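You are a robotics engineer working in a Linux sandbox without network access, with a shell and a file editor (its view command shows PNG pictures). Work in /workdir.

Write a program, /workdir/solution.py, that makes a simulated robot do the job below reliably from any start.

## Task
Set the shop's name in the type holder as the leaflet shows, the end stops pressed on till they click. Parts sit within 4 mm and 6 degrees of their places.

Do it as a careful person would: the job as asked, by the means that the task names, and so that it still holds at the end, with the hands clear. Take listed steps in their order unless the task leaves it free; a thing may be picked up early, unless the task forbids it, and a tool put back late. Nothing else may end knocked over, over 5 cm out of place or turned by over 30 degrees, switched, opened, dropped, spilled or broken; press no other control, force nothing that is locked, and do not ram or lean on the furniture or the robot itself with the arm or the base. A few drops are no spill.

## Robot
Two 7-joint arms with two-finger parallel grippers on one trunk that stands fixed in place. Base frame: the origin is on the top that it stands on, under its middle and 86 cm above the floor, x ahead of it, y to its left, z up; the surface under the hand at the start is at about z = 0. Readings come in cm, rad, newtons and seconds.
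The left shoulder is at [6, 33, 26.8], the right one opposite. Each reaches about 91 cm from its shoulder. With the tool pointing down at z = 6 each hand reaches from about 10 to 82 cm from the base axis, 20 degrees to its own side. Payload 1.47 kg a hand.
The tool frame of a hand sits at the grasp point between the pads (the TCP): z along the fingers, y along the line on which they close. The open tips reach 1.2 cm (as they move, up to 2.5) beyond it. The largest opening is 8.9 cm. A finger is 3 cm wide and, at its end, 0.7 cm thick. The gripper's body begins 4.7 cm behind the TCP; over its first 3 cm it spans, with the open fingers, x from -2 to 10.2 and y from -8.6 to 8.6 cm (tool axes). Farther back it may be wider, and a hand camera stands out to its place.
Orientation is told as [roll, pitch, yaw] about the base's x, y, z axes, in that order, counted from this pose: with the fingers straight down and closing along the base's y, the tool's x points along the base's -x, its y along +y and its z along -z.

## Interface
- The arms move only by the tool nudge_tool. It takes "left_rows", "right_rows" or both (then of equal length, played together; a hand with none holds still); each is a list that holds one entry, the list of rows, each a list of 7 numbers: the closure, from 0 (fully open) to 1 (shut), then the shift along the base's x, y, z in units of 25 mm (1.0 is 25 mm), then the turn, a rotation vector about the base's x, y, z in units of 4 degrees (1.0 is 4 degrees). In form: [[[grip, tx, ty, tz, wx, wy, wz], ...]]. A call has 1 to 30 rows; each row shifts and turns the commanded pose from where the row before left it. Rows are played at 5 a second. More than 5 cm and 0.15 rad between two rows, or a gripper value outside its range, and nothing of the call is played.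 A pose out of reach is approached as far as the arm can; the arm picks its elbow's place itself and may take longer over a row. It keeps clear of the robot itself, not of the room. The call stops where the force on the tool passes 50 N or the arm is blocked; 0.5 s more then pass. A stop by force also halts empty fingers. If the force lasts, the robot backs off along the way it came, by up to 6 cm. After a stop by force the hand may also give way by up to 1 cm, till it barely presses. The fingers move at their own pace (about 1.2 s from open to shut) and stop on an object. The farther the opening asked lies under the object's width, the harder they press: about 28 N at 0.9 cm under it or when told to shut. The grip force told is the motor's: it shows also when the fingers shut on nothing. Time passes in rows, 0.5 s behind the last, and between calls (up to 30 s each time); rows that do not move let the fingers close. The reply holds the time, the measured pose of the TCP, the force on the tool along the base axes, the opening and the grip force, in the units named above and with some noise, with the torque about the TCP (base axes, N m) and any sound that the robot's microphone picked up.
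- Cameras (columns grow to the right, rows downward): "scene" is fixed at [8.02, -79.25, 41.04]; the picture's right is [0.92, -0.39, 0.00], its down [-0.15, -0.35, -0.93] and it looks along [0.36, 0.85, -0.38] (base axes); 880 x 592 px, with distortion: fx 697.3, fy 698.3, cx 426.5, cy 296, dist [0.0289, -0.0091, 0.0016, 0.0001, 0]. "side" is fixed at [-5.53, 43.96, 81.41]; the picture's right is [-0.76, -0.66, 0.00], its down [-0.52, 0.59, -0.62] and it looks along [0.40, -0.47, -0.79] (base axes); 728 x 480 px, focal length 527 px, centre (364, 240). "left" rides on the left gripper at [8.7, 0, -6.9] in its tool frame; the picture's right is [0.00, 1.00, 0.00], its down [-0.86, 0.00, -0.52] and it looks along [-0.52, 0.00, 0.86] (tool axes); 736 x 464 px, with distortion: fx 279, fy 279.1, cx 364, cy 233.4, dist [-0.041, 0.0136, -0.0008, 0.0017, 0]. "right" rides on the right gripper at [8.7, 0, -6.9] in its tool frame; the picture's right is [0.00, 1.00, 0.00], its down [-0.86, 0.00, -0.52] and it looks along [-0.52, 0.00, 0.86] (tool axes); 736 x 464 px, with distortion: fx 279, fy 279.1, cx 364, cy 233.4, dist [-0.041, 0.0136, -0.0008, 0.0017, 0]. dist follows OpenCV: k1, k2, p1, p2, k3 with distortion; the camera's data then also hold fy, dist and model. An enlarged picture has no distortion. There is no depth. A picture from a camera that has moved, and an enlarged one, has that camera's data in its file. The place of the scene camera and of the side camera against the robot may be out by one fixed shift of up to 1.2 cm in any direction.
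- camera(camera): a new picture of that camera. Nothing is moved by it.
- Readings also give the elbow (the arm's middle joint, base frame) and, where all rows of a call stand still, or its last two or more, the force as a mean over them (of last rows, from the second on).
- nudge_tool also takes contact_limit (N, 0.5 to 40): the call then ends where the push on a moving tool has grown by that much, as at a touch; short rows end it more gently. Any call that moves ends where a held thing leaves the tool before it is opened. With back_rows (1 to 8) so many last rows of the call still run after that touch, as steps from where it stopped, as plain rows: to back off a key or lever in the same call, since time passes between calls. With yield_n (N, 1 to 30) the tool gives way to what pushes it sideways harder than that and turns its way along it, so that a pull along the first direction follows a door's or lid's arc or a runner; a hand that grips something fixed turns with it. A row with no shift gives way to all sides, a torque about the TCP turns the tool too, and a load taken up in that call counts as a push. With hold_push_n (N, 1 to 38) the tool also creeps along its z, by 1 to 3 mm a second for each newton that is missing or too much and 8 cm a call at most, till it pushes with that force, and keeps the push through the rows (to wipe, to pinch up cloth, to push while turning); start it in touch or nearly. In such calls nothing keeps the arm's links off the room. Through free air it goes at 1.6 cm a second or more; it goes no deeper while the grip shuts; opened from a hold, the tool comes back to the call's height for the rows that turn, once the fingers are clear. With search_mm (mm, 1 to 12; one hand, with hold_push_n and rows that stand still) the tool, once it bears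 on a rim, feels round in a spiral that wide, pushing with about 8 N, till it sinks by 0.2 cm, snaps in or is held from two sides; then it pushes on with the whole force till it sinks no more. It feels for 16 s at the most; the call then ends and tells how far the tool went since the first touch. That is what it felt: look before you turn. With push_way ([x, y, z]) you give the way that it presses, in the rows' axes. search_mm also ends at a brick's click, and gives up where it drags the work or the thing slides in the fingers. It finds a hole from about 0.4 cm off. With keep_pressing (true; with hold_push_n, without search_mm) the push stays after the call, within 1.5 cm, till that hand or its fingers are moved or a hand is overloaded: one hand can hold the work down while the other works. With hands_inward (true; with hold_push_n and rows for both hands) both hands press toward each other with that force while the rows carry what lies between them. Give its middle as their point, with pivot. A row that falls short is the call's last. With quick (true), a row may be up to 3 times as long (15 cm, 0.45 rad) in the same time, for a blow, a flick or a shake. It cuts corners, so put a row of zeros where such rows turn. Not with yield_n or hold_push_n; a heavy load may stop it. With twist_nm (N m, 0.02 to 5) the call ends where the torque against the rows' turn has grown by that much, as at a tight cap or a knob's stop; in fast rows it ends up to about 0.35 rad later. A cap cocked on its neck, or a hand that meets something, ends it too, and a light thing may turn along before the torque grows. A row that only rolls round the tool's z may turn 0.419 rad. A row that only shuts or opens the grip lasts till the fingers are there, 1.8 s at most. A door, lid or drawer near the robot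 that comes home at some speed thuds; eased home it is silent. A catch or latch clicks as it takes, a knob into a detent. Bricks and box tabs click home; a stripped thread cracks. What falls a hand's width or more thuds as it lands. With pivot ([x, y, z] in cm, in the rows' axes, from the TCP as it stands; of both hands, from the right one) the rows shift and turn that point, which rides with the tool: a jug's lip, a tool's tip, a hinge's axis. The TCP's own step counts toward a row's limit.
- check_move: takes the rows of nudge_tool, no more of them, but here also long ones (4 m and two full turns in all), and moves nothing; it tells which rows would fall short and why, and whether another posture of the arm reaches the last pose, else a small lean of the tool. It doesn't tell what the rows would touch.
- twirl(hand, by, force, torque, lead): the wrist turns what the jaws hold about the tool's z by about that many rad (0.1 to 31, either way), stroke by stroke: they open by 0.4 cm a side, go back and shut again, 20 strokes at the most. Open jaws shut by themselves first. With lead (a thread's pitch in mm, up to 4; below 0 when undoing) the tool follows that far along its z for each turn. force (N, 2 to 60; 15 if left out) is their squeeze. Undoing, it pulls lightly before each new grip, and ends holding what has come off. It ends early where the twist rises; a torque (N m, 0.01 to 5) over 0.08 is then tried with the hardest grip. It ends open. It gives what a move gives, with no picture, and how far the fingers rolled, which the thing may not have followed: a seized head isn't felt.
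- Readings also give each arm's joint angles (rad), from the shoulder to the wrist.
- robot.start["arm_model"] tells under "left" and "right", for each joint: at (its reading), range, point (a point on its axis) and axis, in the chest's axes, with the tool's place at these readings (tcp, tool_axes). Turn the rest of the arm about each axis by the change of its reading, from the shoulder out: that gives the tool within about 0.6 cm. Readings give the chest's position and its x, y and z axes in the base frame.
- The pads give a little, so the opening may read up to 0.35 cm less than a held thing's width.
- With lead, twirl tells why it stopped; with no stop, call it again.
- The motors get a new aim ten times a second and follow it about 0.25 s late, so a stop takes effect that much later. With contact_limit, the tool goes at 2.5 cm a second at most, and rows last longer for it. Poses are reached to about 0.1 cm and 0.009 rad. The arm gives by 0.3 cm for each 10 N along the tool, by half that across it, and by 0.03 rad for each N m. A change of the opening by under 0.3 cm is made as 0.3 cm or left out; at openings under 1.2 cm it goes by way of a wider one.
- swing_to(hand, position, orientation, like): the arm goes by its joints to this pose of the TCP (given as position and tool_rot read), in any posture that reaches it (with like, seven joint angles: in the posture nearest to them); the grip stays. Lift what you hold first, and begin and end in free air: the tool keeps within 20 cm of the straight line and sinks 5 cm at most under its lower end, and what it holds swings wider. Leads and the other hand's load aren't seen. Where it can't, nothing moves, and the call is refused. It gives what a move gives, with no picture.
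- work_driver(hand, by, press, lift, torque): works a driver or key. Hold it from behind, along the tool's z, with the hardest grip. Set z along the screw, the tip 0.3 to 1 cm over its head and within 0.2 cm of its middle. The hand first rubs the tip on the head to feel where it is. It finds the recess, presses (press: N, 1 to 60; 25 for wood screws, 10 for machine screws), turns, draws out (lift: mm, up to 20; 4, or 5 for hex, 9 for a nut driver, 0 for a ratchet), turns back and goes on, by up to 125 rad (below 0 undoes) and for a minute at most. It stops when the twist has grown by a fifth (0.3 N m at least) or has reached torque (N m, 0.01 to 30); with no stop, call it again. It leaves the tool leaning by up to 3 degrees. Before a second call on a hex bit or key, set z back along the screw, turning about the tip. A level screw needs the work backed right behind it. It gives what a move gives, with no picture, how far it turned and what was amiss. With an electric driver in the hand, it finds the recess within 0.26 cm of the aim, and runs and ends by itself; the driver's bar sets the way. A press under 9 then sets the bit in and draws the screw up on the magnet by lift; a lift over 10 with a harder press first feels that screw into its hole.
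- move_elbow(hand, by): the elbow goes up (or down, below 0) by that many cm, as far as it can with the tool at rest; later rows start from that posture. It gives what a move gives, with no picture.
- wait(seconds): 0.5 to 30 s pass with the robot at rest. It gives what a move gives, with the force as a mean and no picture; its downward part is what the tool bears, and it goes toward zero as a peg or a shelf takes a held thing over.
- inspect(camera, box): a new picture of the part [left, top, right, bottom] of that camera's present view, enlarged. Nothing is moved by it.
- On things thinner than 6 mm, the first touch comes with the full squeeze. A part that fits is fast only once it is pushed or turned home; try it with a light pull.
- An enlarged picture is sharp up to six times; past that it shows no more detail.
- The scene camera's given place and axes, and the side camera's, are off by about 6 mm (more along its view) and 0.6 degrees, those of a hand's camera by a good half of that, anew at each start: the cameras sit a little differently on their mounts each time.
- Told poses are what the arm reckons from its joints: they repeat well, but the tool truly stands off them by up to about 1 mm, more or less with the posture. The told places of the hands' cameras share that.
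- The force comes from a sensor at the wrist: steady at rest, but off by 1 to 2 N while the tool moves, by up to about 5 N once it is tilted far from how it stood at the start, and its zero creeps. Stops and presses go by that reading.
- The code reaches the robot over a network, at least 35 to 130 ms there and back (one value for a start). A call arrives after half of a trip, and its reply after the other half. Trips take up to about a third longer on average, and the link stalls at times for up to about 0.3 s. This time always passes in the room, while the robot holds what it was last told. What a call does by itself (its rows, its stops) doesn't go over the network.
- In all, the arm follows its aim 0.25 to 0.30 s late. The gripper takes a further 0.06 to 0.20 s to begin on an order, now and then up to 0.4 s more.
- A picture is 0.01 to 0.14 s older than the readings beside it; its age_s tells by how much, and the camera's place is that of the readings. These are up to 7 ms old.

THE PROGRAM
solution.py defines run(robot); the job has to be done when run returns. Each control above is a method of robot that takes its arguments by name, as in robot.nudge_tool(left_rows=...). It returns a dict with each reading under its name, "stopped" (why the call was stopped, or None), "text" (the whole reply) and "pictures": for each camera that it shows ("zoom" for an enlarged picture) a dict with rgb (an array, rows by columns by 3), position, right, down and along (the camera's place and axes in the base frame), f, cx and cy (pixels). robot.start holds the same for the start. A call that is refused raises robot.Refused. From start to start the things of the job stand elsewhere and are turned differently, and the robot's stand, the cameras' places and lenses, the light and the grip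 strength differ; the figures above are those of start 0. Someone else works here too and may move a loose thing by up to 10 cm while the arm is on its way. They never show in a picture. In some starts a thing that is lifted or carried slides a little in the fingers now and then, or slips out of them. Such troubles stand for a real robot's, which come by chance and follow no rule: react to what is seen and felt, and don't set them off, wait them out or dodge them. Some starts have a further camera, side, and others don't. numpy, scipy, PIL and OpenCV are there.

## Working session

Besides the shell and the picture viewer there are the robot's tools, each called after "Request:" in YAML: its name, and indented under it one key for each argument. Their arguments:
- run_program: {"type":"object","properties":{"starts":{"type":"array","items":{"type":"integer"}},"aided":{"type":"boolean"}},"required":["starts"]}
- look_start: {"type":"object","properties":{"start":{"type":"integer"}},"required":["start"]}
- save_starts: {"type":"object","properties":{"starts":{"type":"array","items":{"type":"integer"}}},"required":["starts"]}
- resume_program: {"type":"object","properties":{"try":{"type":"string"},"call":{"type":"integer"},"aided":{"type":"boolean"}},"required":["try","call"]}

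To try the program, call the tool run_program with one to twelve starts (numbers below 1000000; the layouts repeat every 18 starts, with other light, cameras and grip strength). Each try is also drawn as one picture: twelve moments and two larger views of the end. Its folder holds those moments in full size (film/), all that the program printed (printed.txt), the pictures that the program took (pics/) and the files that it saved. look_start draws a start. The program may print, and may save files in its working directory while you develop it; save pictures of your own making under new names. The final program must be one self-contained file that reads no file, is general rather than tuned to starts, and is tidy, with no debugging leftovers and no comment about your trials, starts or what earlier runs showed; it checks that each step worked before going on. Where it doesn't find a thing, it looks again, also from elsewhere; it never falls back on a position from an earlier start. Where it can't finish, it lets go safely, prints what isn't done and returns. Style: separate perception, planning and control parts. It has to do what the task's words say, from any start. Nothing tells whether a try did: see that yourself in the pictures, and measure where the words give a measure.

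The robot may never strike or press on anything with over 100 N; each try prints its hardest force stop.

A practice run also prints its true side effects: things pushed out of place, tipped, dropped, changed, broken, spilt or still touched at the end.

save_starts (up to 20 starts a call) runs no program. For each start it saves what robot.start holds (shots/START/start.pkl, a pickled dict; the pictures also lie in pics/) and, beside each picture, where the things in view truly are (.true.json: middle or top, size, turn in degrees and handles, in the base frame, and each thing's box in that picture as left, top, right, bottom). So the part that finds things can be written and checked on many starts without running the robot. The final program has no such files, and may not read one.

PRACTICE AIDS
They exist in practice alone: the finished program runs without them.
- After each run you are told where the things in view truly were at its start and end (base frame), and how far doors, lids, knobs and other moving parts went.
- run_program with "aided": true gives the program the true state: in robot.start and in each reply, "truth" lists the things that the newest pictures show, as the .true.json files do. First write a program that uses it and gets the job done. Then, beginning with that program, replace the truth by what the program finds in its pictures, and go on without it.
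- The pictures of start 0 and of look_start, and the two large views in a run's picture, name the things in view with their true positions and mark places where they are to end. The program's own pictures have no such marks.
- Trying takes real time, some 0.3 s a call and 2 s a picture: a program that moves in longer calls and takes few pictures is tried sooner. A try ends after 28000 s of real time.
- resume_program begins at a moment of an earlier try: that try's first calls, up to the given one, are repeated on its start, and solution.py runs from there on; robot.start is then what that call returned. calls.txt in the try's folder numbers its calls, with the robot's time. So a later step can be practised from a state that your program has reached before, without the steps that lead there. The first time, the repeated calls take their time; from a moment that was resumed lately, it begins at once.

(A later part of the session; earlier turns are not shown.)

View /workdir/runs/002_start1/pics/000_scene.png

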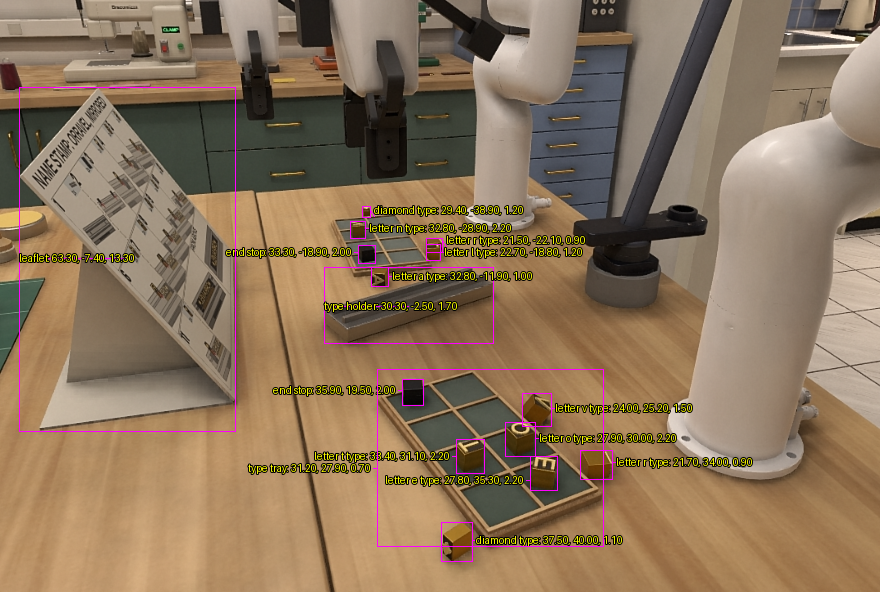

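View /workdir/runs/002_start1/pics/000_side.png

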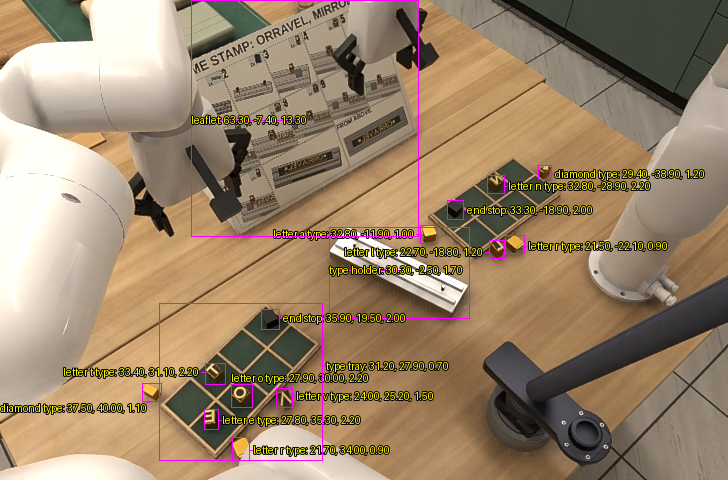

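```bash
cd /workdir; cat > tab.py <<'E'
import json,glob,pickle
for s in range(18):
    th={}
    for f in sorted(glob.glob(f'shots/{s}/pics/*.true.json')):
        for t in json.load(open(f))['things']:
            th[(t['name'],tuple(t['centre']))]=t
    d=pickle.load(open(f'shots/{s}/start.pkl','rb'))
    print('== start',s,list(d['pictures']),d['left_position'],d['right_position'],d['chest position'], d['pictures']['scene']['position'], d['pictures']['left']['f'], d['pictures']['right']['f'],d['pictures']['left']['rgb'].shape)
    for k in sorted(th):
        t=th[k]; print('   %-16s'%t['name'],t['centre'],t['size'],'yaw',t['yaw'],'tilt',t['tilt'],t['foot_top_z'],{a:b for a,b in t.items() if a not in('name','centre','size','yaw','tilt','foot_top_z','box')} or '')
E
python3 tab.py
```

```text
== start 0 ['scene', 'right', 'left', 'side'] [46.17, 26.78, 25.61] [42.77, -17.69, 25.14] [-0.0, 0.01, 26.8] [  8.02 -79.25  41.04] 279.0 279.0 (464, 736, 3)
   diamond type     [36.6, 32.0, 1.2] [1.2, 2.1, 2.3] yaw -170.0 tilt 0 [0.0, 2.3] 
   diamond type     [37.4, -28.4, 1.5] [1.2, 2.1, 2.3] yaw 128.0 tilt 28 [0.0, 3.0] 
   end stop         [27.1, 33.6, 2.0] [2.0, 2.1, 2.0] yaw -50.0 tilt 0 [1.0, 3.0] 
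   end stop         [34.5, -23.1, 1.4] [2.0, 2.1, 2.0] yaw -74.0 tilt 27 [0.0, 2.7] 
   leaflet          [62.3, -6.1, 13.3] [42.0, 19.3, 26.5] yaw -83.0 tilt 0 [0.0, 26.5] 
   letter a type    [31.6, -35.4, 2.3] [2.0, 2.1, 2.3] yaw 30.0 tilt 11 [1.0, 3.7] 
   letter e type    [21.7, 27.9, 0.8] [1.6, 2.1, 2.3] yaw -129.0 tilt 90 [0.0, 1.6] 
   letter l type    [24.4, -35.2, 1.2] [1.4, 2.1, 2.3] yaw -145.0 tilt 0 [0.0, 2.3] 
   letter n type    [32.4, -29.1, 2.2] [1.8, 2.1, 2.3] yaw -61.0 tilt 0 [1.0, 3.3] 
   letter o type    [21.0, 34.0, 1.0] [2.0, 2.1, 2.3] yaw -49.0 tilt 90 [0.0, 2.0] 
   letter r type    [21.5, 16.4, 1.1] [1.7, 2.1, 2.3] yaw 95.0 tilt 90 [0.0, 2.1] 
   letter r type    [31.2, -16.2, 0.9] [1.7, 2.1, 2.3] yaw -139.0 tilt 90 [0.0, 1.7] 
   letter t type    [32.7, 27.5, 2.2] [1.6, 2.1, 2.3] yaw -86.0 tilt 0 [1.0, 3.3] 
   letter v type    [31.3, 21.9, 2.3] [1.8, 2.1, 2.3] yaw -18.0 tilt 9 [1.0, 3.7] 
   type holder      [28.7, -2.6, 1.7] [23.6, 6.2, 3.3] yaw -48.0 tilt 0 [0.0, 3.3] 
   type tray        [30.0, 24.6, 0.7] [22.6, 12.2, 1.3] yaw -87.0 tilt 0 [0.0, 1.3] 
== start 1 ['scene', 'right', 'left', 'side'] [40.14, 23.08, 29.62] [47.69, -12.98, 26.86] [0.01, 0.0, 26.79] [51.95 80.69 44.64] 279.0 279.0 (464, 736, 3)
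   diamond type     [29.4, -38.9, 1.2] [1.2, 2.1, 2.3] yaw -2.0 tilt 0 [0.0, 2.3] 
   diamond type     [37.5, 40.0, 1.1] [1.2, 2.1, 2.3] yaw 114.0 tilt 90 [0.0, 2.1] 
   end stop         [33.3, -18.9, 2.0] [2.0, 2.1, 2.0] yaw -84.0 tilt 0 [1.0, 3.0] 
   end stop         [35.9, 19.5, 2.0] [2.0, 2.1, 2.0] yaw -101.0 tilt 0 [1.0, 3.0] 
   leaflet          [63.3, -7.4, 13.3] [42.0, 19.3, 26.5] yaw -91.0 tilt 0 [0.0, 26.5] 
   letter a type    [32.8, -11.9, 1.0] [2.0, 2.1, 2.3] yaw -120.0 tilt 90 [0.0, 2.1] 
   letter e type    [27.8, 35.3, 2.2] [1.6, 2.1, 2.3] yaw -120.0 tilt 0 [1.0, 3.3] 
   letter l type    [22.7, -18.8, 1.2] [1.4, 2.1, 2.3] yaw -100.0 tilt 0 [0.0, 2.3] 
   letter n type    [32.8, -28.9, 2.2] [1.8, 2.1, 2.3] yaw -90.0 tilt 0 [1.0, 3.3] 
   letter o type    [27.9, 30.0, 2.2] [2.0, 2.1, 2.3] yaw -78.0 tilt 0 [1.0, 3.3] 
   letter r type    [21.5, -22.1, 0.9] [1.7, 2.1, 2.3] yaw 130.0 tilt 90 [0.0, 1.7] 
   letter r type    [21.7, 34.0, 0.9] [1.7, 2.1, 2.3] yaw 49.0 tilt 90 [0.0, 1.7] 
   letter t type    [33.4, 31.1, 2.2] [1.6, 2.1, 2.3] yaw -78.0 tilt 0 [1.0, 3.3] 
   letter v type    [24.0, 25.2, 1.5] [1.8, 2.1, 2.3] yaw 72.0 tilt 31 [0.0, 3.0] 
   type holder      [30.3, -2.5, 1.7] [23.6, 6.2, 3.3] yaw 20.0 tilt 0 [0.0, 3.3] 
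   type tray        [31.2, 27.9, 0.7] [22.6, 12.2, 1.3] yaw -78.0 tilt 0 [0.0, 1.3] 
== start 2 ['scene', 'right', 'left', 'side'] [36.36, 14.48, 32.35] [36.47, -14.08, 33.66] [0.0, -0.02, 26.81] [ 33.42 -88.06  36.35] 279.0 279.0 (464, 736, 3)
   diamond type     [12.7, 23.5, 1.2] [1.2, 2.1, 2.3] yaw -180.0 tilt 0 [0.0, 2.3] 
   diamond type     [26.8, -37.9, 1.2] [1.2, 2.1, 2.3] yaw 13.0 tilt 0 [0.0, 2.3] 
   end stop         [12.8, -22.8, 1.0] [2.0, 2.1, 2.0] yaw 173.0 tilt 0 [0.0, 2.0] 
   end stop         [28.2, 18.7, 1.0] [2.0, 2.1, 2.0] yaw -100.0 tilt 90 [0.0, 2.0] 
   leaflet          [53.2, 7.6, 13.3] [42.0, 19.3, 26.5] yaw -89.0 tilt 0 [0.0, 26.5] 
   letter a type    [28.7, -29.2, 1.1] [2.0, 2.1, 2.3] yaw 82.0 tilt 90 [0.0, 2.1] 
   letter e type    [17.7, 13.3, 2.2] [1.6, 2.1, 2.3] yaw 1.0 tilt 0 [1.0, 3.3] 
   letter l type    [11.1, -41.7, 0.7] [1.4, 2.1, 2.3] yaw 10.0 tilt 90 [0.0, 1.4] 
   letter n type    [22.7, -32.9, 2.2] [1.8, 2.1, 2.3] yaw -95.0 tilt 0 [1.0, 3.3] 
   letter o type    [14.7, 7.2, 1.1] [2.0, 2.1, 2.3] yaw -2.0 tilt 90 [0.0, 2.1] 
   letter r type    [14.5, -37.3, 2.4] [1.7, 2.1, 2.3] yaw 139.0 tilt 12 [1.0, 3.8] 
   letter r type    [21.4, 30.1, 2.2] [1.7, 2.1, 2.3] yaw -165.0 tilt 0 [1.0, 3.3] 
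   letter t type    [22.8, 23.9, 2.2] [1.6, 2.1, 2.3] yaw -90.0 tilt 0 [1.0, 3.3] 
   letter v type    [21.9, 13.9, 2.2] [1.8, 2.1, 2.3] yaw 38.0 tilt 0 [1.0, 3.3] 
   type holder      [18.8, -5.1, 1.7] [23.6, 6.2, 3.3] yaw 46.0 tilt 0 [0.0, 3.3] 
   type tray        [20.0, 21.2, 0.7] [22.6, 12.2, 1.3] yaw -90.0 tilt 0 [0.0, 1.3] 
== start 3 ['scene', 'right', 'left', 'side'] [38.92, 4.2, 32.78] [50.55, -43.0, 30.43] [-0.0, -0.0, 26.81] [ 17.94 -94.98  31.34] 279.0 279.0 (464, 736, 3)
   diamond type     [23.4, -32.6, 2.3] [1.2, 2.1, 2.3] yaw 59.0 tilt 10 [1.0, 3.6] 
   diamond type     [32.3, 10.7, 1.2] [1.2, 2.1, 2.3] yaw -147.0 tilt 0 [0.0, 2.3] 
   end stop         [32.0, -28.0, 2.2] [2.0, 2.1, 2.0] yaw -8.0 tilt 8 [1.0, 3.3] 
   end stop         [32.4, 30.2, 1.4] [2.0, 2.1, 2.0] yaw 84.0 tilt 29 [0.0, 2.8] 
   leaflet          [59.6, 4.4, 13.3] [42.0, 19.3, 26.5] yaw -79.0 tilt 0 [0.0, 26.5] 
   letter a type    [19.3, -39.8, 1.0] [2.0, 2.1, 2.3] yaw 31.0 tilt 90 [0.0, 2.1] 
   letter e type    [27.5, 12.4, 2.2] [1.6, 2.1, 2.3] yaw -135.0 tilt 0 [1.0, 3.3] 
   letter l type    [20.2, -20.7, 1.2] [1.4, 2.1, 2.3] yaw -167.0 tilt 0 [0.0, 2.3] 
   letter n type    [30.5, -33.6, 2.2] [1.8, 2.1, 2.3] yaw -89.0 tilt 0 [1.0, 3.3] 
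   letter o type    [17.4, 32.2, 1.5] [2.0, 2.1, 2.3] yaw 108.0 tilt 29 [0.0, 3.0] 
   letter r type    [19.9, 13.3, 2.4] [1.7, 2.1, 2.3] yaw -23.0 tilt 15 [1.0, 3.8] 
   letter r type    [27.2, -38.1, 2.4] [1.7, 2.1, 2.3] yaw 49.0 tilt 11 [1.0, 3.8] 
   letter t type    [27.8, 23.9, 2.2] [1.6, 2.1, 2.3] yaw -90.0 tilt 0 [1.0, 3.3] 
   letter v type    [17.0, 25.3, 0.9] [1.8, 2.1, 2.3] yaw -62.0 tilt 90 [0.0, 1.9] 
   type holder      [27.6, -11.2, 1.7] [23.6, 6.2, 3.3] yaw -170.0 tilt 0 [0.0, 3.3] 
   type tray        [25.0, 21.2, 0.7] [22.6, 12.2, 1.3] yaw -90.0 tilt 0 [0.0, 1.3] 
== start 4 ['scene', 'right', 'left', 'side'] [41.72, 20.13, 28.33] [35.84, -15.79, 35.09] [0.0, 0.01, 26.81] [69.94 61.   39.17] 279.0 279.0 (464, 736, 3)
   diamond type     [11.2, 18.5, 1.1] [1.2, 2.1, 2.3] yaw 107.0 tilt 90 [0.0, 2.1] 
   diamond type     [22.0, -39.6, 0.6] [1.2, 2.1, 2.3] yaw 132.0 tilt 90 [0.0, 1.3] 
   end stop         [12.4, -26.1, 1.4] [2.0, 2.1, 2.0] yaw 150.0 tilt 33 [0.0, 2.8] 
   end stop         [21.2, 16.7, 2.2] [2.0, 2.1, 2.0] yaw -112.0 tilt 9 [1.0, 3.4] 
   leaflet          [56.8, -2.8, 13.3] [42.0, 19.3, 26.5] yaw -93.0 tilt 0 [0.0, 26.5] 
   letter a type    [28.6, -13.6, 1.0] [2.0, 2.1, 2.3] yaw 45.0 tilt 90 [0.0, 2.1] 
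   letter e type    [12.9, 22.7, 1.2] [1.6, 2.1, 2.3] yaw -161.0 tilt 0 [0.0, 2.3] 
   letter l type    [28.5, -27.2, 0.7] [1.4, 2.1, 2.3] yaw -173.0 tilt 90 [0.0, 1.4] 
   letter n type    [22.8, -28.9, 2.2] [1.8, 2.1, 2.3] yaw -90.0 tilt 0 [1.0, 3.3] 
   letter o type    [29.3, 28.8, 1.0] [2.0, 2.1, 2.3] yaw 22.0 tilt 90 [0.0, 2.0] 
   letter r type    [13.4, -12.0, 1.1] [1.7, 2.1, 2.3] yaw 14.0 tilt 90 [0.0, 2.1] 
   letter r type    [28.7, 16.3, 1.1] [1.7, 2.1, 2.3] yaw 97.0 tilt 90 [0.0, 2.1] 
   letter t type    [23.1, 27.2, 2.2] [1.6, 2.1, 2.3] yaw -89.0 tilt 0 [1.0, 3.3] 
   letter v type    [22.1, 33.6, 2.2] [1.8, 2.1, 2.3] yaw -82.0 tilt 0 [1.0, 3.3] 
   type holder      [24.8, 4.1, 1.7] [23.6, 6.2, 3.3] yaw 9.0 tilt 0 [0.0, 3.3] 
   type tray        [20.3, 24.5, 0.7] [22.6, 12.2, 1.3] yaw -89.0 tilt 0 [0.0, 1.3] 
== start 5 ['scene', 'right', 'left', 'side'] [42.56, 18.07, 26.11] [43.68, -15.29, 28.31] [-0.01, 0.0, 26.79] [68.58 72.23 46.36] 279.0 279.0 (464, 736, 3)
   diamond type     [29.7, -38.0, 2.2] [1.2, 2.1, 2.3] yaw -18.0 tilt 0 [1.0, 3.3] 
   diamond type     [31.3, 9.7, 0.6] [1.2, 2.1, 2.3] yaw 145.0 tilt 90 [0.0, 1.3] 
   end stop         [16.9, -24.4, 1.0] [2.0, 2.1, 2.0] yaw 167.0 tilt 0 [0.0, 2.0] 
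   end stop         [21.4, 15.7, 2.0] [2.0, 2.1, 2.0] yaw -97.0 tilt 0 [1.0, 3.0] 
   leaflet          [58.6, -8.2, 13.3] [42.0, 19.3, 26.5] yaw -97.0 tilt 0 [0.0, 26.5] 
   letter a type    [32.6, -22.6, 1.6] [2.0, 2.1, 2.3] yaw 43.0 tilt 22 [0.0, 3.2] 
   letter e type    [18.1, 32.7, 0.8] [1.6, 2.1, 2.3] yaw -164.0 tilt 90 [0.0, 1.6] 
   letter l type    [24.2, -36.2, 2.3] [1.4, 2.1, 2.3] yaw 130.0 tilt 9 [1.0, 3.7] 
   letter n type    [28.0, -31.4, 2.2] [1.8, 2.1, 2.3] yaw -89.0 tilt 0 [1.0, 3.3] 
   letter o type    [32.7, 17.2, 1.0] [2.0, 2.1, 2.3] yaw -30.0 tilt 90 [0.0, 2.0] 
   letter r type    [19.7, -37.8, 2.4] [1.7, 2.1, 2.3] yaw -61.0 tilt 0 [1.3, 3.6] 
   letter r type    [24.7, 27.3, 2.3] [1.7, 2.1, 2.3] yaw -170.0 tilt 10 [1.0, 3.7] 
   letter t type    [28.3, 25.7, 2.2] [1.6, 2.1, 2.3] yaw -97.0 tilt 0 [1.0, 3.3] 
   letter v type    [16.0, 16.0, 0.9] [1.8, 2.1, 2.3] yaw -111.0 tilt 90 [0.0, 1.9] 
   type holder      [23.3, -5.5, 1.7] [23.6, 6.2, 3.3] yaw -15.0 tilt 0 [0.0, 3.3] 
   type tray        [25.2, 23.3, 0.7] [22.6, 12.2, 1.3] yaw -98.0 tilt 0 [0.0, 1.3] 
== start 6 ['scene', 'right', 'left', 'side'] [44.23, 13.58, 27.73] [43.19, -31.43, 25.25] [-0.01, -0.0, 26.8] [ 25.52 -88.56  36.94] 279.0 279.0 (464, 736, 3)
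   diamond type     [15.3, -37.3, 0.6] [1.2, 2.1, 2.3] yaw 95.0 tilt 90 [0.0, 1.3] 
   diamond type     [32.5, 29.8, 1.2] [1.2, 2.1, 2.3] yaw -2.0 tilt 0 [0.0, 2.3] 
   end stop         [17.7, -19.4, 1.0] [2.0, 2.1, 2.0] yaw 50.0 tilt 90 [0.0, 2.0] 
   end stop         [20.5, 22.9, 2.0] [2.0, 2.1, 2.0] yaw 172.0 tilt 0 [1.0, 3.0] 
   leaflet          [56.5, -7.7, 13.3] [42.0, 19.3, 26.5] yaw -91.0 tilt 0 [0.0, 26.5] 
   letter a type    [27.1, -21.3, 2.3] [2.0, 2.1, 2.3] yaw -63.0 tilt 7 [1.0, 3.7] 
   letter e type    [23.5, 18.4, 2.2] [1.6, 2.1, 2.3] yaw 16.0 tilt 0 [1.0, 3.3] 
   letter l type    [33.4, -27.8, 1.1] [1.4, 2.1, 2.3] yaw 61.0 tilt 90 [0.0, 2.1] 
   letter n type    [27.1, -33.2, 2.2] [1.8, 2.1, 2.3] yaw -97.0 tilt 0 [1.0, 3.3] 
   letter o type    [27.0, 22.6, 2.2] [2.0, 2.1, 2.3] yaw 7.0 tilt 0 [1.0, 3.3] 
   letter r type    [20.2, 14.0, 1.2] [1.7, 2.1, 2.3] yaw -90.0 tilt 0 [0.0, 2.3] 
   letter r type    [34.0, -21.6, 0.9] [1.7, 2.1, 2.3] yaw 45.0 tilt 90 [0.0, 1.7] 
   letter t type    [27.2, 29.3, 2.2] [1.6, 2.1, 2.3] yaw -88.0 tilt 0 [1.0, 3.3] 
   letter v type    [15.9, 33.5, 0.9] [1.8, 2.1, 2.3] yaw 2.0 tilt 90 [0.0, 1.9] 
   type board       [24.7, -30.2, 0.7] [22.6, 12.2, 1.3] yaw -97.0 tilt 0 [0.0, 1.3] 
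   type holder      [28.7, -5.6, 1.7] [23.6, 6.2, 3.3] yaw 21.0 tilt 0 [0.0, 3.3] 
== start 7 ['scene', 'right', 'left', 'side'] [46.05, 4.44, 24.79] [39.72, -29.1, 28.11] [0.0, -0.0, 26.8] [ -1.22 -91.89  36.66] 279.0 279.0 (464, 736, 3)
   diamond type     [35.2, -31.2, 2.4] [1.2, 2.1, 2.3] yaw 137.0 tilt 12 [1.0, 3.8] 
   diamond type     [35.6, 14.2, 1.2] [1.2, 2.1, 2.3] yaw 156.0 tilt 0 [0.0, 2.3] 
   end stop         [23.1, 16.0, 2.2] [2.0, 2.1, 2.0] yaw 54.0 tilt 10 [1.0, 3.5] 
   end stop         [31.0, -32.0, 2.2] [2.0, 2.1, 2.0] yaw -6.0 tilt 11 [1.0, 3.4] 
   letter a type    [23.1, -40.9, 1.1] [2.0, 2.1, 2.3] yaw -97.0 tilt 90 [0.0, 2.1] 
   letter e type    [29.3, 17.3, 2.3] [1.6, 2.1, 2.3] yaw -108.0 tilt 10 [1.0, 3.6] 
   letter l type    [32.4, -48.0, 2.4] [1.4, 2.1, 2.3] yaw -48.0 tilt 0 [1.3, 3.6] 
   letter n type    [34.3, -41.5, 2.2] [1.8, 2.1, 2.3] yaw -83.0 tilt 0 [1.0, 3.3] 
   letter o type    [32.7, 1.4, 2.2] [2.0, 2.1, 2.3] yaw -175.0 tilt 0 [1.0, 3.3] 
   letter r type    [21.2, 0.8, 1.1] [1.7, 2.1, 2.3] yaw 71.0 tilt 90 [0.0, 2.1] 
   letter r type    [36.1, -45.8, 2.2] [1.7, 2.1, 2.3] yaw 164.0 tilt 0 [1.0, 3.3] 
   letter t type    [31.4, 12.4, 2.2] [1.6, 2.1, 2.3] yaw -84.0 tilt 0 [1.0, 3.3] 
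   letter v type    [38.3, 5.7, 0.9] [1.8, 2.1, 2.3] yaw -179.0 tilt 90 [0.0, 1.9] 
   type board       [31.2, -39.2, 0.7] [22.6, 12.2, 1.3] yaw -83.0 tilt 0 [0.0, 1.3] 
   type holder      [33.7, -17.3, 1.7] [23.6, 6.2, 3.3] yaw -172.0 tilt 0 [0.0, 3.3] 
   type tray        [28.9, 9.4, 0.7] [22.6, 12.2, 1.3] yaw -84.0 tilt 0 [0.0, 1.3] 
== start 8 ['scene', 'right', 'left', 'side'] [33.37, 32.03, 34.97] [49.17, -8.57, 31.31] [-0.0, 0.01, 26.8] [19.21 86.42 35.96] 279.0 279.0 (464, 736, 3)
   diamond type     [17.0, 37.8, 1.1] [1.2, 2.1, 2.3] yaw -101.0 tilt 90 [0.0, 2.1] 
   diamond type     [19.2, -10.0, 1.5] [1.2, 2.1, 2.3] yaw -19.0 tilt 28 [0.0, 3.0] 
   end stop         [23.9, -30.5, 2.0] [2.0, 2.1, 2.0] yaw -50.0 tilt 0 [1.0, 3.0] 
   end stop         [33.7, 31.7, 1.0] [2.0, 2.1, 2.0] yaw 121.0 tilt 90 [0.0, 2.0] 
   leaflet          [62.4, 12.4, 13.3] [42.0, 19.3, 26.5] yaw -98.0 tilt 0 [0.0, 26.5] 
   letter a type    [25.7, -19.4, 2.4] [2.0, 2.1, 2.3] yaw 40.0 tilt 10 [1.0, 3.8] 
   letter e type    [18.1, 20.5, 0.8] [1.6, 2.1, 2.3] yaw -123.0 tilt 90 [0.0, 1.6] 
   letter l type    [29.4, -14.0, 2.2] [1.4, 2.1, 2.3] yaw -176.0 tilt 0 [1.0, 3.3] 
   letter n type    [28.2, -24.9, 2.2] [1.8, 2.1, 2.3] yaw -87.0 tilt 0 [1.0, 3.3] 
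   letter o type    [20.8, 30.0, 2.3] [2.0, 2.1, 2.3] yaw -88.0 tilt 11 [1.0, 3.7] 
   letter r type    [16.8, -26.0, 0.9] [1.7, 2.1, 2.3] yaw -158.0 tilt 90 [0.0, 1.7] 
   letter r type    [30.0, 25.4, 2.3] [1.7, 2.1, 2.3] yaw 21.0 tilt 9 [1.0, 3.6] 
   letter t type    [28.3, 31.4, 2.2] [1.6, 2.1, 2.3] yaw -90.0 tilt 0 [1.0, 3.3] 
   letter v type    [24.3, 20.6, 2.3] [1.8, 2.1, 2.3] yaw 138.0 tilt 7 [1.0, 3.7] 
   type holder      [22.5, 0.7, 1.7] [23.6, 6.2, 3.3] yaw -163.0 tilt 0 [0.0, 3.3] 
   type tray        [25.5, 28.6, 0.7] [22.6, 12.2, 1.3] yaw -90.0 tilt 0 [0.0, 1.3] 
== start 9 ['scene', 'right', 'left', 'side'] [41.3, 20.87, 28.29] [44.72, -11.63, 28.77] [-0.0, 0.01, 26.81] [83.97 68.56 44.83] 279.0 279.0 (464, 736, 3)
   diamond type     [21.8, -28.5, 0.6] [1.2, 2.1, 2.3] yaw -169.0 tilt 90 [0.0, 1.3] 
   diamond type     [33.5, 44.8, 0.6] [1.2, 2.1, 2.3] yaw 88.0 tilt 90 [0.0, 1.3] 
   end stop         [23.2, -24.1, 1.4] [2.0, 2.1, 2.0] yaw -132.0 tilt 21 [0.0, 2.9] 
   end stop         [33.2, 38.7, 2.0] [2.0, 2.1, 2.0] yaw -5.0 tilt 0 [1.0, 3.0] 
   leaflet          [64.5, 3.3, 13.3] [42.0, 19.3, 26.5] yaw -89.0 tilt 0 [0.0, 26.5] 
   letter a type    [38.9, -34.1, 1.0] [2.0, 2.1, 2.3] yaw 143.0 tilt 90 [0.0, 2.1] 
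   letter e type    [37.4, 21.2, 1.2] [1.6, 2.1, 2.3] yaw -21.0 tilt 0 [0.0, 2.3] 
   letter l type    [30.5, -13.2, 2.3] [1.4, 2.1, 2.3] yaw -156.0 tilt 18 [1.0, 3.6] 
   letter n type    [33.4, -24.8, 2.2] [1.8, 2.1, 2.3] yaw -95.0 tilt 0 [1.0, 3.3] 
   letter o type    [27.1, 40.1, 2.2] [2.0, 2.1, 2.3] yaw -172.0 tilt 0 [1.0, 3.3] 
   letter r type    [32.5, 23.9, 2.2] [1.7, 2.1, 2.3] yaw 39.0 tilt 0 [1.0, 3.3] 
   letter r type    [33.0, -30.1, 2.2] [1.7, 2.1, 2.3] yaw -95.0 tilt 0 [1.0, 3.3] 
   letter t type    [32.8, 33.9, 2.2] [1.6, 2.1, 2.3] yaw -90.0 tilt 0 [1.0, 3.3] 
   letter v type    [21.0, 35.7, 0.9] [1.8, 2.1, 2.3] yaw -32.0 tilt 90 [0.0, 1.9] 
   type holder      [33.2, 4.8, 1.7] [23.6, 6.2, 3.3] yaw 127.0 tilt 0 [0.0, 3.3] 
   type tray        [30.0, 31.2, 0.7] [22.6, 12.2, 1.3] yaw -90.0 tilt 0 [0.0, 1.3] 
== start 10 ['scene', 'right', 'left', 'side'] [40.0, 23.2, 29.94] [37.48, -11.46, 29.8] [0.01, -0.0, 26.8] [ 17.65 -85.66  30.84] 279.0 279.0 (464, 736, 3)
   diamond type     [16.3, 19.9, 1.1] [1.2, 2.1, 2.3] yaw 63.0 tilt 90 [0.0, 2.1] 
   diamond type     [18.7, -27.8, 1.2] [1.2, 2.1, 2.3] yaw 16.0 tilt 0 [0.0, 2.3] 
   end stop         [19.1, -32.8, 1.0] [2.0, 2.1, 2.0] yaw -129.0 tilt 90 [0.0, 2.0] 
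   end stop         [22.0, 33.5, 1.4] [2.0, 2.1, 2.0] yaw -8.0 tilt 31 [0.0, 2.7] 
   leaflet          [60.4, -1.4, 13.3] [42.0, 19.3, 26.5] yaw -86.0 tilt 0 [0.0, 26.5] 
   letter a type    [27.0, -20.7, 2.2] [2.0, 2.1, 2.3] yaw -126.0 tilt 0 [1.0, 3.3] 
   letter e type    [32.0, 26.3, 2.3] [1.6, 2.1, 2.3] yaw -82.0 tilt 9 [1.0, 3.6] 
   letter l type    [26.7, -38.9, 2.2] [1.4, 2.1, 2.3] yaw 140.0 tilt 0 [1.0, 3.3] 
   letter n type    [30.6, -31.0, 2.2] [1.8, 2.1, 2.3] yaw -68.0 tilt 0 [1.0, 3.3] 
   letter o type    [21.2, 12.5, 2.3] [2.0, 2.1, 2.3] yaw -135.0 tilt 9 [1.0, 3.6] 
   letter r type    [32.9, 16.0, 0.9] [1.7, 2.1, 2.3] yaw -129.0 tilt 90 [0.0, 1.7] 
   letter r type    [34.1, -24.9, 0.9] [1.7, 2.1, 2.3] yaw 25.0 tilt 90 [0.0, 1.7] 
   letter t type    [28.9, 22.0, 2.2] [1.6, 2.1, 2.3] yaw -109.0 tilt 0 [1.0, 3.3] 
   letter v type    [18.3, 27.7, 1.1] [1.8, 2.1, 2.3] yaw 83.0 tilt 90 [0.0, 2.1] 
   type holder      [29.1, -4.0, 1.7] [23.6, 6.2, 3.3] yaw 30.0 tilt 0 [0.0, 3.3] 
   type tray        [25.4, 20.4, 0.7] [22.6, 12.2, 1.3] yaw -109.0 tilt 0 [0.0, 1.3] 
== start 11 ['scene', 'right', 'left', 'side'] [39.11, 24.78, 30.35] [38.74, -5.49, 29.57] [-0.01, -0.01, 26.78] [  2.6  -80.71  36.95] 279.0 279.0 (464, 736, 3)
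   diamond type     [25.6, 25.7, 1.6] [1.2, 2.1, 2.3] yaw 171.0 tilt 90 [1.0, 2.3] 
   diamond type     [37.0, -17.7, 1.2] [1.2, 2.1, 2.3] yaw -10.0 tilt 0 [0.0, 2.3] 
   end stop         [22.4, -29.5, 1.4] [2.0, 2.1, 2.0] yaw -54.0 tilt 30 [0.0, 2.8] 
   end stop         [34.4, 36.2, 2.2] [2.0, 2.1, 2.0] yaw -23.0 tilt 9 [1.0, 3.4] 
   leaflet          [67.9, 1.1, 13.3] [42.0, 19.3, 26.5] yaw -90.0 tilt 0 [0.0, 26.5] 
   letter a type    [28.1, -34.1, 2.2] [2.0, 2.1, 2.3] yaw 77.0 tilt 0 [1.0, 3.3] 
   letter e type    [31.1, 19.1, 2.2] [1.6, 2.1, 2.3] yaw -36.0 tilt 0 [1.0, 3.3] 
   letter l type    [34.4, -24.2, 2.3] [1.4, 2.1, 2.3] yaw 130.0 tilt 8 [1.0, 3.6] 
   letter n type    [32.8, -28.9, 2.2] [1.8, 2.1, 2.3] yaw -90.0 tilt 0 [1.0, 3.3] 
   letter o type    [27.8, 35.0, 2.2] [2.0, 2.1, 2.3] yaw 7.0 tilt 0 [1.0, 3.3] 
   letter r type    [29.9, 24.2, 2.3] [1.7, 2.1, 2.3] yaw -177.0 tilt 13 [1.0, 3.6] 
   letter r type    [37.2, -38.5, 1.2] [1.7, 2.1, 2.3] yaw 64.0 tilt 0 [0.0, 2.3] 
   letter t type    [32.1, 30.4, 2.2] [1.6, 2.1, 2.3] yaw -94.0 tilt 0 [1.0, 3.3] 
   letter v type    [36.2, 21.7, 1.6] [1.8, 2.1, 2.3] yaw -137.0 tilt 22 [0.0, 3.2] 
   type holder      [26.8, 1.1, 1.7] [23.6, 6.2, 3.3] yaw -59.0 tilt 0 [0.0, 3.3] 
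   type tray        [29.1, 27.9, 0.7] [22.6, 12.2, 1.3] yaw -94.0 tilt 0 [0.0, 1.3] 
== start 12 ['scene', 'right', 'left', 'side'] [46.26, -1.33, 34.46] [36.61, -51.68, 35.39] [0.0, 0.01, 26.79] [68.81 60.3  39.88] 279.0 279.0 (464, 736, 3)
   diamond type     [17.6, -48.0, 1.2] [1.2, 2.1, 2.3] yaw 0.0 tilt 0 [0.0, 2.3] 
   diamond type     [26.8, 25.8, 2.2] [1.2, 2.1, 2.3] yaw -83.0 tilt 0 [1.0, 3.3] 
   end stop         [25.5, -24.7, 2.1] [2.0, 2.1, 2.0] yaw -134.0 tilt 8 [1.0, 3.3] 
   end stop         [33.6, 26.4, 1.0] [2.0, 2.1, 2.0] yaw -69.0 tilt 0 [0.0, 2.0] 
   leaflet          [59.3, -13.1, 13.3] [42.0, 19.3, 26.5] yaw -97.0 tilt 0 [0.0, 26.5] 
   letter a type    [25.8, -34.9, 2.2] [2.0, 2.1, 2.3] yaw -161.0 tilt 0 [1.0, 3.3] 
   letter e type    [28.9, 11.2, 2.2] [1.6, 2.1, 2.3] yaw 110.0 tilt 0 [1.0, 3.3] 
   letter l type    [26.6, -40.2, 2.2] [1.4, 2.1, 2.3] yaw -6.0 tilt 0 [1.0, 3.3] 
   letter n type    [29.8, -33.6, 2.2] [1.8, 2.1, 2.3] yaw -71.0 tilt 0 [1.0, 3.3] 
   letter o type    [17.3, 17.2, 1.1] [2.0, 2.1, 2.3] yaw -42.0 tilt 90 [0.0, 2.1] 
   letter r type    [20.0, -24.3, 2.2] [1.7, 2.1, 2.3] yaw 89.0 tilt 0 [1.0, 3.3] 
   letter r type    [23.1, 4.0, 1.2] [1.7, 2.1, 2.3] yaw 115.0 tilt 0 [0.0, 2.3] 
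   letter t type    [27.8, 21.0, 2.2] [1.6, 2.1, 2.3] yaw -75.0 tilt 0 [1.0, 3.3] 
   letter v type    [18.5, 13.8, 0.9] [1.8, 2.1, 2.3] yaw 62.0 tilt 90 [0.0, 1.9] 
   type board       [26.3, -31.9, 0.7] [22.6, 12.2, 1.3] yaw -71.0 tilt 0 [0.0, 1.3] 
   type holder      [23.5, -13.6, 1.7] [23.6, 6.2, 3.3] yaw -3.0 tilt 0 [0.0, 3.3] 
== start 13 ['scene', 'right', 'left', 'side'] [42.45, 18.44, 31.0] [40.25, -22.87, 27.52] [-0.0, -0.0, 26.81] [28.46 74.79 46.14] 279.0 279.0 (464, 736, 3)
   diamond type     [33.2, 7.8, 0.6] [1.2, 2.1, 2.3] yaw 91.0 tilt 90 [0.0, 1.3] 
   diamond type     [34.6, -28.9, 2.4] [1.2, 2.1, 2.3] yaw 95.0 tilt 13 [1.0, 3.8] 
   end stop         [30.0, -27.0, 2.2] [2.0, 2.1, 2.0] yaw 53.0 tilt 8 [1.0, 3.4] 
   end stop         [37.4, 15.2, 1.0] [2.0, 2.1, 2.0] yaw 1.0 tilt 0 [0.0, 2.0] 
   leaflet          [62.7, -15.8, 13.3] [42.0, 19.3, 26.5] yaw -90.0 tilt 0 [0.0, 26.5] 
   letter a type    [37.2, -23.9, 1.1] [2.0, 2.1, 2.3] yaw -91.0 tilt 90 [0.0, 2.1] 
   letter e type    [29.2, 13.3, 2.4] [1.6, 2.1, 2.3] yaw 117.0 tilt 10 [1.0, 3.7] 
   letter l type    [32.2, -40.8, 2.4] [1.4, 2.1, 2.3] yaw 102.0 tilt 16 [1.0, 3.8] 
   letter n type    [34.4, -36.2, 2.2] [1.8, 2.1, 2.3] yaw -75.0 tilt 0 [1.0, 3.3] 
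   letter o type    [38.2, 29.9, 1.1] [2.0, 2.1, 2.3] yaw 105.0 tilt 90 [0.0, 2.1] 
   letter r type    [21.5, 23.4, 0.9] [1.7, 2.1, 2.3] yaw -39.0 tilt 90 [0.0, 1.7] 
   letter r type    [28.7, -43.0, 2.3] [1.7, 2.1, 2.3] yaw 145.0 tilt 8 [1.0, 3.7] 
   letter t type    [32.8, 23.9, 2.2] [1.6, 2.1, 2.3] yaw -90.0 tilt 0 [1.0, 3.3] 
   letter v type    [25.6, 14.2, 2.3] [1.8, 2.1, 2.3] yaw -76.0 tilt 10 [1.0, 3.7] 
   type board       [31.0, -34.3, 0.7] [22.6, 12.2, 1.3] yaw -75.0 tilt 0 [0.0, 1.3] 
   type holder      [35.0, -5.6, 1.7] [23.6, 6.2, 3.3] yaw 106.0 tilt 0 [0.0, 3.3] 
== start 14 ['scene', 'right', 'left', 'side'] [39.32, 24.31, 28.41] [43.73, -15.12, 25.33] [-0.02, 0.01, 26.81] [ 22.43 -81.7   52.99] 279.0 279.0 (464, 736, 3)
   diamond type     [24.0, -33.4, 2.2] [1.2, 2.1, 2.3] yaw -83.0 tilt 0 [1.0, 3.3] 
   diamond type     [26.9, 27.6, 1.8] [1.2, 2.1, 2.3] yaw -90.0 tilt 87 [1.0, 2.6] 
   end stop         [23.9, -22.2, 2.0] [2.0, 2.1, 2.0] yaw 22.0 tilt 0 [1.0, 3.0] 
   end stop         [33.5, 23.6, 2.0] [2.0, 2.1, 2.0] yaw -117.0 tilt 0 [1.0, 3.0] 
   leaflet          [63.6, 0.5, 13.3] [42.0, 19.3, 26.5] yaw -84.0 tilt 0 [0.0, 26.5] 
   letter a type    [31.7, -20.2, 2.3] [2.0, 2.1, 2.3] yaw 38.0 tilt 9 [1.0, 3.6] 
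   letter e type    [38.5, 29.6, 0.8] [1.6, 2.1, 2.3] yaw 139.0 tilt 90 [0.0, 1.6] 
   letter l type    [28.9, -25.2, 2.2] [1.4, 2.1, 2.3] yaw 92.0 tilt 0 [1.0, 3.3] 
   letter n type    [26.0, -29.1, 2.2] [1.8, 2.1, 2.3] yaw -115.0 tilt 0 [1.0, 3.3] 
   letter o type    [31.8, 40.5, 1.0] [2.0, 2.1, 2.3] yaw -106.0 tilt 90 [0.0, 2.0] 
   letter r type    [23.6, 12.4, 0.9] [1.7, 2.1, 2.3] yaw -129.0 tilt 90 [0.0, 1.7] 
   letter r type    [28.4, -34.2, 1.2] [1.7, 2.1, 2.3] yaw -22.0 tilt 0 [0.0, 2.3] 
   letter t type    [32.8, 28.9, 2.2] [1.6, 2.1, 2.3] yaw -90.0 tilt 0 [1.0, 3.3] 
   letter v type    [33.2, 18.0, 2.2] [1.8, 2.1, 2.3] yaw -10.0 tilt 0 [1.0, 3.3] 
   type holder      [30.6, 2.8, 1.7] [23.6, 6.2, 3.3] yaw -150.0 tilt 0 [0.0, 3.3] 
   type tray        [30.0, 26.2, 0.7] [22.6, 12.2, 1.3] yaw -90.0 tilt 0 [0.0, 1.3] 
== start 15 ['scene', 'right', 'left', 'side'] [41.98, 19.49, 31.19] [36.76, -13.56, 34.47] [-0.0, -0.0, 26.81] [20.31 79.07 34.5 ] 279.0 279.0 (464, 736, 3)
   diamond type     [27.4, 19.5, 2.2] [1.2, 2.1, 2.3] yaw 123.0 tilt 0 [1.0, 3.3] 
   diamond type     [31.0, -38.3, 2.4] [1.2, 2.1, 2.3] yaw -157.0 tilt 0 [1.3, 3.6] 
   end stop         [17.4, 20.3, 1.4] [2.0, 2.1, 2.0] yaw -124.0 tilt 22 [0.0, 2.9] 
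   end stop         [26.0, -25.5, 2.2] [2.0, 2.1, 2.0] yaw 45.0 tilt 10 [1.0, 3.5] 
   leaflet          [57.3, -0.9, 13.3] [42.0, 19.3, 26.5] yaw -97.0 tilt 0 [0.0, 26.5] 
   letter a type    [26.0, -36.2, 2.4] [2.0, 2.1, 2.3] yaw 100.0 tilt 12 [1.0, 3.8] 
   letter e type    [21.0, 24.1, 2.2] [1.6, 2.1, 2.3] yaw -174.0 tilt 0 [1.0, 3.3] 
   letter l type    [20.3, -16.0, 1.2] [1.4, 2.1, 2.3] yaw 0.0 tilt 0 [0.0, 2.3] 
   letter n type    [28.8, -31.6, 2.2] [1.8, 2.1, 2.3] yaw -96.0 tilt 0 [1.0, 3.3] 
   letter o type    [33.5, 29.8, 1.0] [2.0, 2.1, 2.3] yaw 180.0 tilt 90 [0.0, 2.0] 
   letter r type    [18.2, -32.4, 1.5] [1.7, 2.1, 2.3] yaw 108.0 tilt 30 [0.0, 3.0] 
   letter r type    [32.2, 17.7, 1.2] [1.7, 2.1, 2.3] yaw 165.0 tilt 0 [0.0, 2.3] 
   letter t type    [27.8, 28.9, 2.2] [1.6, 2.1, 2.3] yaw -90.0 tilt 0 [1.0, 3.3] 
   letter v type    [27.2, 24.3, 2.2] [1.8, 2.1, 2.3] yaw 46.0 tilt 0 [1.0, 3.3] 
   type holder      [21.8, 0.7, 1.7] [23.6, 6.2, 3.3] yaw 118.0 tilt 0 [0.0, 3.3] 
   type tray        [25.0, 26.2, 0.7] [22.6, 12.2, 1.3] yaw -90.0 tilt 0 [0.0, 1.3] 
== start 16 ['scene', 'right', 'left', 'side'] [44.4, 27.82, 25.57] [44.46, -12.97, 27.13] [-0.0, -0.0, 26.8] [ 19.64 -80.68  43.52] 279.0 279.0 (464, 736, 3)
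   diamond type     [23.3, -29.0, 0.6] [1.2, 2.1, 2.3] yaw -168.0 tilt 90 [0.0, 1.3] 
   diamond type     [23.8, 38.6, 1.2] [1.2, 2.1, 2.3] yaw -53.0 tilt 0 [0.0, 2.3] 
   end stop         [21.7, 24.7, 1.0] [2.0, 2.1, 2.0] yaw 177.0 tilt 90 [0.0, 2.0] 
   end stop         [28.1, -33.1, 2.0] [2.0, 2.1, 2.0] yaw 68.0 tilt 0 [1.0, 3.0] 
   leaflet          [63.8, 1.3, 13.3] [42.0, 19.3, 26.5] yaw -87.0 tilt 0 [0.0, 26.5] 
   letter a type    [36.9, -35.7, 2.4] [2.0, 2.1, 2.3] yaw 167.0 tilt 0 [1.3, 3.6] 
   letter e type    [36.9, 27.6, 1.2] [1.6, 2.1, 2.3] yaw -2.0 tilt 0 [0.0, 2.3] 
   letter l type    [23.5, -17.9, 0.7] [1.4, 2.1, 2.3] yaw -34.0 tilt 90 [0.0, 1.4] 
   letter n type    [34.2, -28.9, 2.2] [1.8, 2.1, 2.3] yaw -91.0 tilt 0 [1.0, 3.3] 
   letter o type    [30.7, 17.5, 2.2] [2.0, 2.1, 2.3] yaw 76.0 tilt 0 [1.0, 3.3] 
   letter r type    [22.4, 13.6, 0.9] [1.7, 2.1, 2.3] yaw -18.0 tilt 90 [0.0, 1.7] 
   letter r type    [33.4, -18.4, 2.2] [1.7, 2.1, 2.3] yaw 37.0 tilt 0 [1.0, 3.3] 
   letter t type    [32.7, 29.0, 2.2] [1.6, 2.1, 2.3] yaw -94.0 tilt 0 [1.0, 3.3] 
   letter v type    [32.4, 34.1, 2.2] [1.8, 2.1, 2.3] yaw -6.0 tilt 0 [1.0, 3.3] 
   type holder      [34.2, -1.1, 1.7] [23.6, 6.2, 3.3] yaw 100.0 tilt 0 [0.0, 3.3] 
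   type tray        [29.8, 26.5, 0.7] [22.6, 12.2, 1.3] yaw -94.0 tilt 0 [0.0, 1.3] 
== start 17 ['scene', 'right', 'left', 'side'] [43.46, 23.04, 32.94] [38.27, -8.13, 34.89] [-0.01, 0.02, 26.8] [ 25.31 -87.08  34.37] 279.0 279.0 (464, 736, 3)
   diamond type     [21.7, -28.9, 1.2] [1.2, 2.1, 2.3] yaw 74.0 tilt 0 [0.0, 2.3] 
   diamond type     [37.5, 36.7, 1.2] [1.2, 2.1, 2.3] yaw 8.0 tilt 0 [0.0, 2.3] 
   end stop         [23.1, 34.7, 1.4] [2.0, 2.1, 2.0] yaw 106.0 tilt 28 [0.0, 2.8] 
   end stop         [30.3, -18.6, 2.0] [2.0, 2.1, 2.0] yaw 1.0 tilt 0 [1.0, 3.0] 
   leaflet          [64.6, -6.4, 13.3] [42.0, 19.3, 26.5] yaw -82.0 tilt 0 [0.0, 26.5] 
   letter a type    [38.1, -27.2, 1.0] [2.0, 2.1, 2.3] yaw -157.0 tilt 90 [0.0, 2.1] 
   letter e type    [33.4, 34.5, 2.2] [1.6, 2.1, 2.3] yaw -85.0 tilt 0 [1.0, 3.3] 
   letter l type    [22.3, -39.5, 0.7] [1.4, 2.1, 2.3] yaw -56.0 tilt 90 [0.0, 1.4] 
   letter n type    [32.0, -28.9, 2.2] [1.8, 2.1, 2.3] yaw -89.0 tilt 0 [1.0, 3.3] 
   letter o type    [28.8, 34.9, 2.2] [2.0, 2.1, 2.3] yaw -172.0 tilt 0 [1.0, 3.3] 
   letter r type    [25.6, -17.2, 2.2] [1.7, 2.1, 2.3] yaw 8.0 tilt 0 [1.0, 3.3] 
   letter r type    [36.4, 23.1, 2.4] [1.7, 2.1, 2.3] yaw 152.0 tilt 11 [1.0, 3.8] 
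   letter t type    [33.9, 29.2, 2.2] [1.6, 2.1, 2.3] yaw -85.0 tilt 0 [1.0, 3.3] 
   letter v type    [22.5, 23.6, 0.9] [1.8, 2.1, 2.3] yaw -158.0 tilt 90 [0.0, 1.9] 
   type holder      [31.0, 0.0, 1.7] [23.6, 6.2, 3.3] yaw -90.0 tilt 0 [0.0, 3.3] 
   type tray        [31.3, 26.2, 0.7] [22.6, 12.2, 1.3] yaw -85.0 tilt 0 [0.0, 1.3] 
```

```bash
cd /workdir; python3 - <<'E'
import importlib
for m in ['numpy','scipy','PIL','cv2','matplotlib','sklearn','torch','numba','skimage','mujoco']:
    try:
        x=importlib.import_module(m); print(m,x.__version__)
    except Exception as e: print(m,'no')
E
which gcc g++ cc; python3 --version
```

```text
numpy 2.3.5
scipy 1.16.1
PIL 12.3.0
cv2 4.12.0
matplotlib no
sklearn no
torch no
numba no
skimage no
mujoco 3.10.0
Python 3.13.15which: no gcc in (/usr/local/sbin:/usr/local/bin:/usr/sbin:/usr/bin:/sbin:/bin)
which: no g++ in (/usr/local/sbin:/usr/local/bin:/usr/sbin:/usr/bin:/sbin:/bin)
which: no cc in (/usr/local/sbin:/usr/local/bin:/usr/sbin:/usr/bin:/sbin:/bin)
```

```bash
cd /workdir; cat > solution.py <<'E'
import numpy as np
from scipy.spatial.transform import Rotation as Rot
R0=np.diag([-1.,1,-1])
def pose(r,h):
    return np.array(r[h+'_position']), Rot.from_euler('xyz',r[h+'_tool_rot']).as_matrix()@R0
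def move(robot,st,h,p,R,g=0):
    p0,Rc=pose(st,h)
    d=np.array(p)-p0; w=Rot.from_matrix(R@Rc.T).as_rotvec()
    n=int(max(np.linalg.norm(d)/2.5,np.linalg.norm(w)/0.12,1))+1
    rows=[[g,*(d/n/2.5),*(np.degrees(w)/n/4)] for _ in range(n)]
    r=robot.nudge_tool(**{h+'_rows':[rows]})
    print(r['text'])
    return r
def run(robot):
    st=robot.start
    print([m for m in dir(robot) if not m.startswith('_')])
    r=robot.inspect(camera='scene',box=[454,115,800,425]); print(r['text']); print({k:(v if k!='rgb' else v.shape) for k,v in r['pictures']['zoom'].items()})
    # right hand faces the leaflet
    st=move(robot,st,'right',[40,-8,26],Rot.from_euler('y',-25,degrees=True).as_matrix()@R0)
    print(st.keys(), st['pictures'].keys())
    r=robot.camera(camera='right')
    for b in ([150,100,380,245],[370,100,600,245],[150,230,380,375],[370,230,600,375]):
        r=robot.inspect(camera='right',box=b)
    print({k:(v if k!='rgb' else v.shape) for k,v in r['pictures']['zoom'].items()})
    st=move(robot,st,'right',[31,-3,14],R0)
    r=robot.camera(camera='right')
    r=robot.inspect(camera='right',box=[184,0,544,230])
    st=move(robot,st,'right',[32,-28,14],R0)
    r=robot.camera(camera='right')
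    r=robot.inspect(camera='right',box=[184,50,544,280])
    st=move(robot,st,'left',[28,27,14],R0)
    r=robot.camera(camera='left')
    r=robot.inspect(camera='left',box=[184,50,544,280])
E
```

```text
(no output)
```

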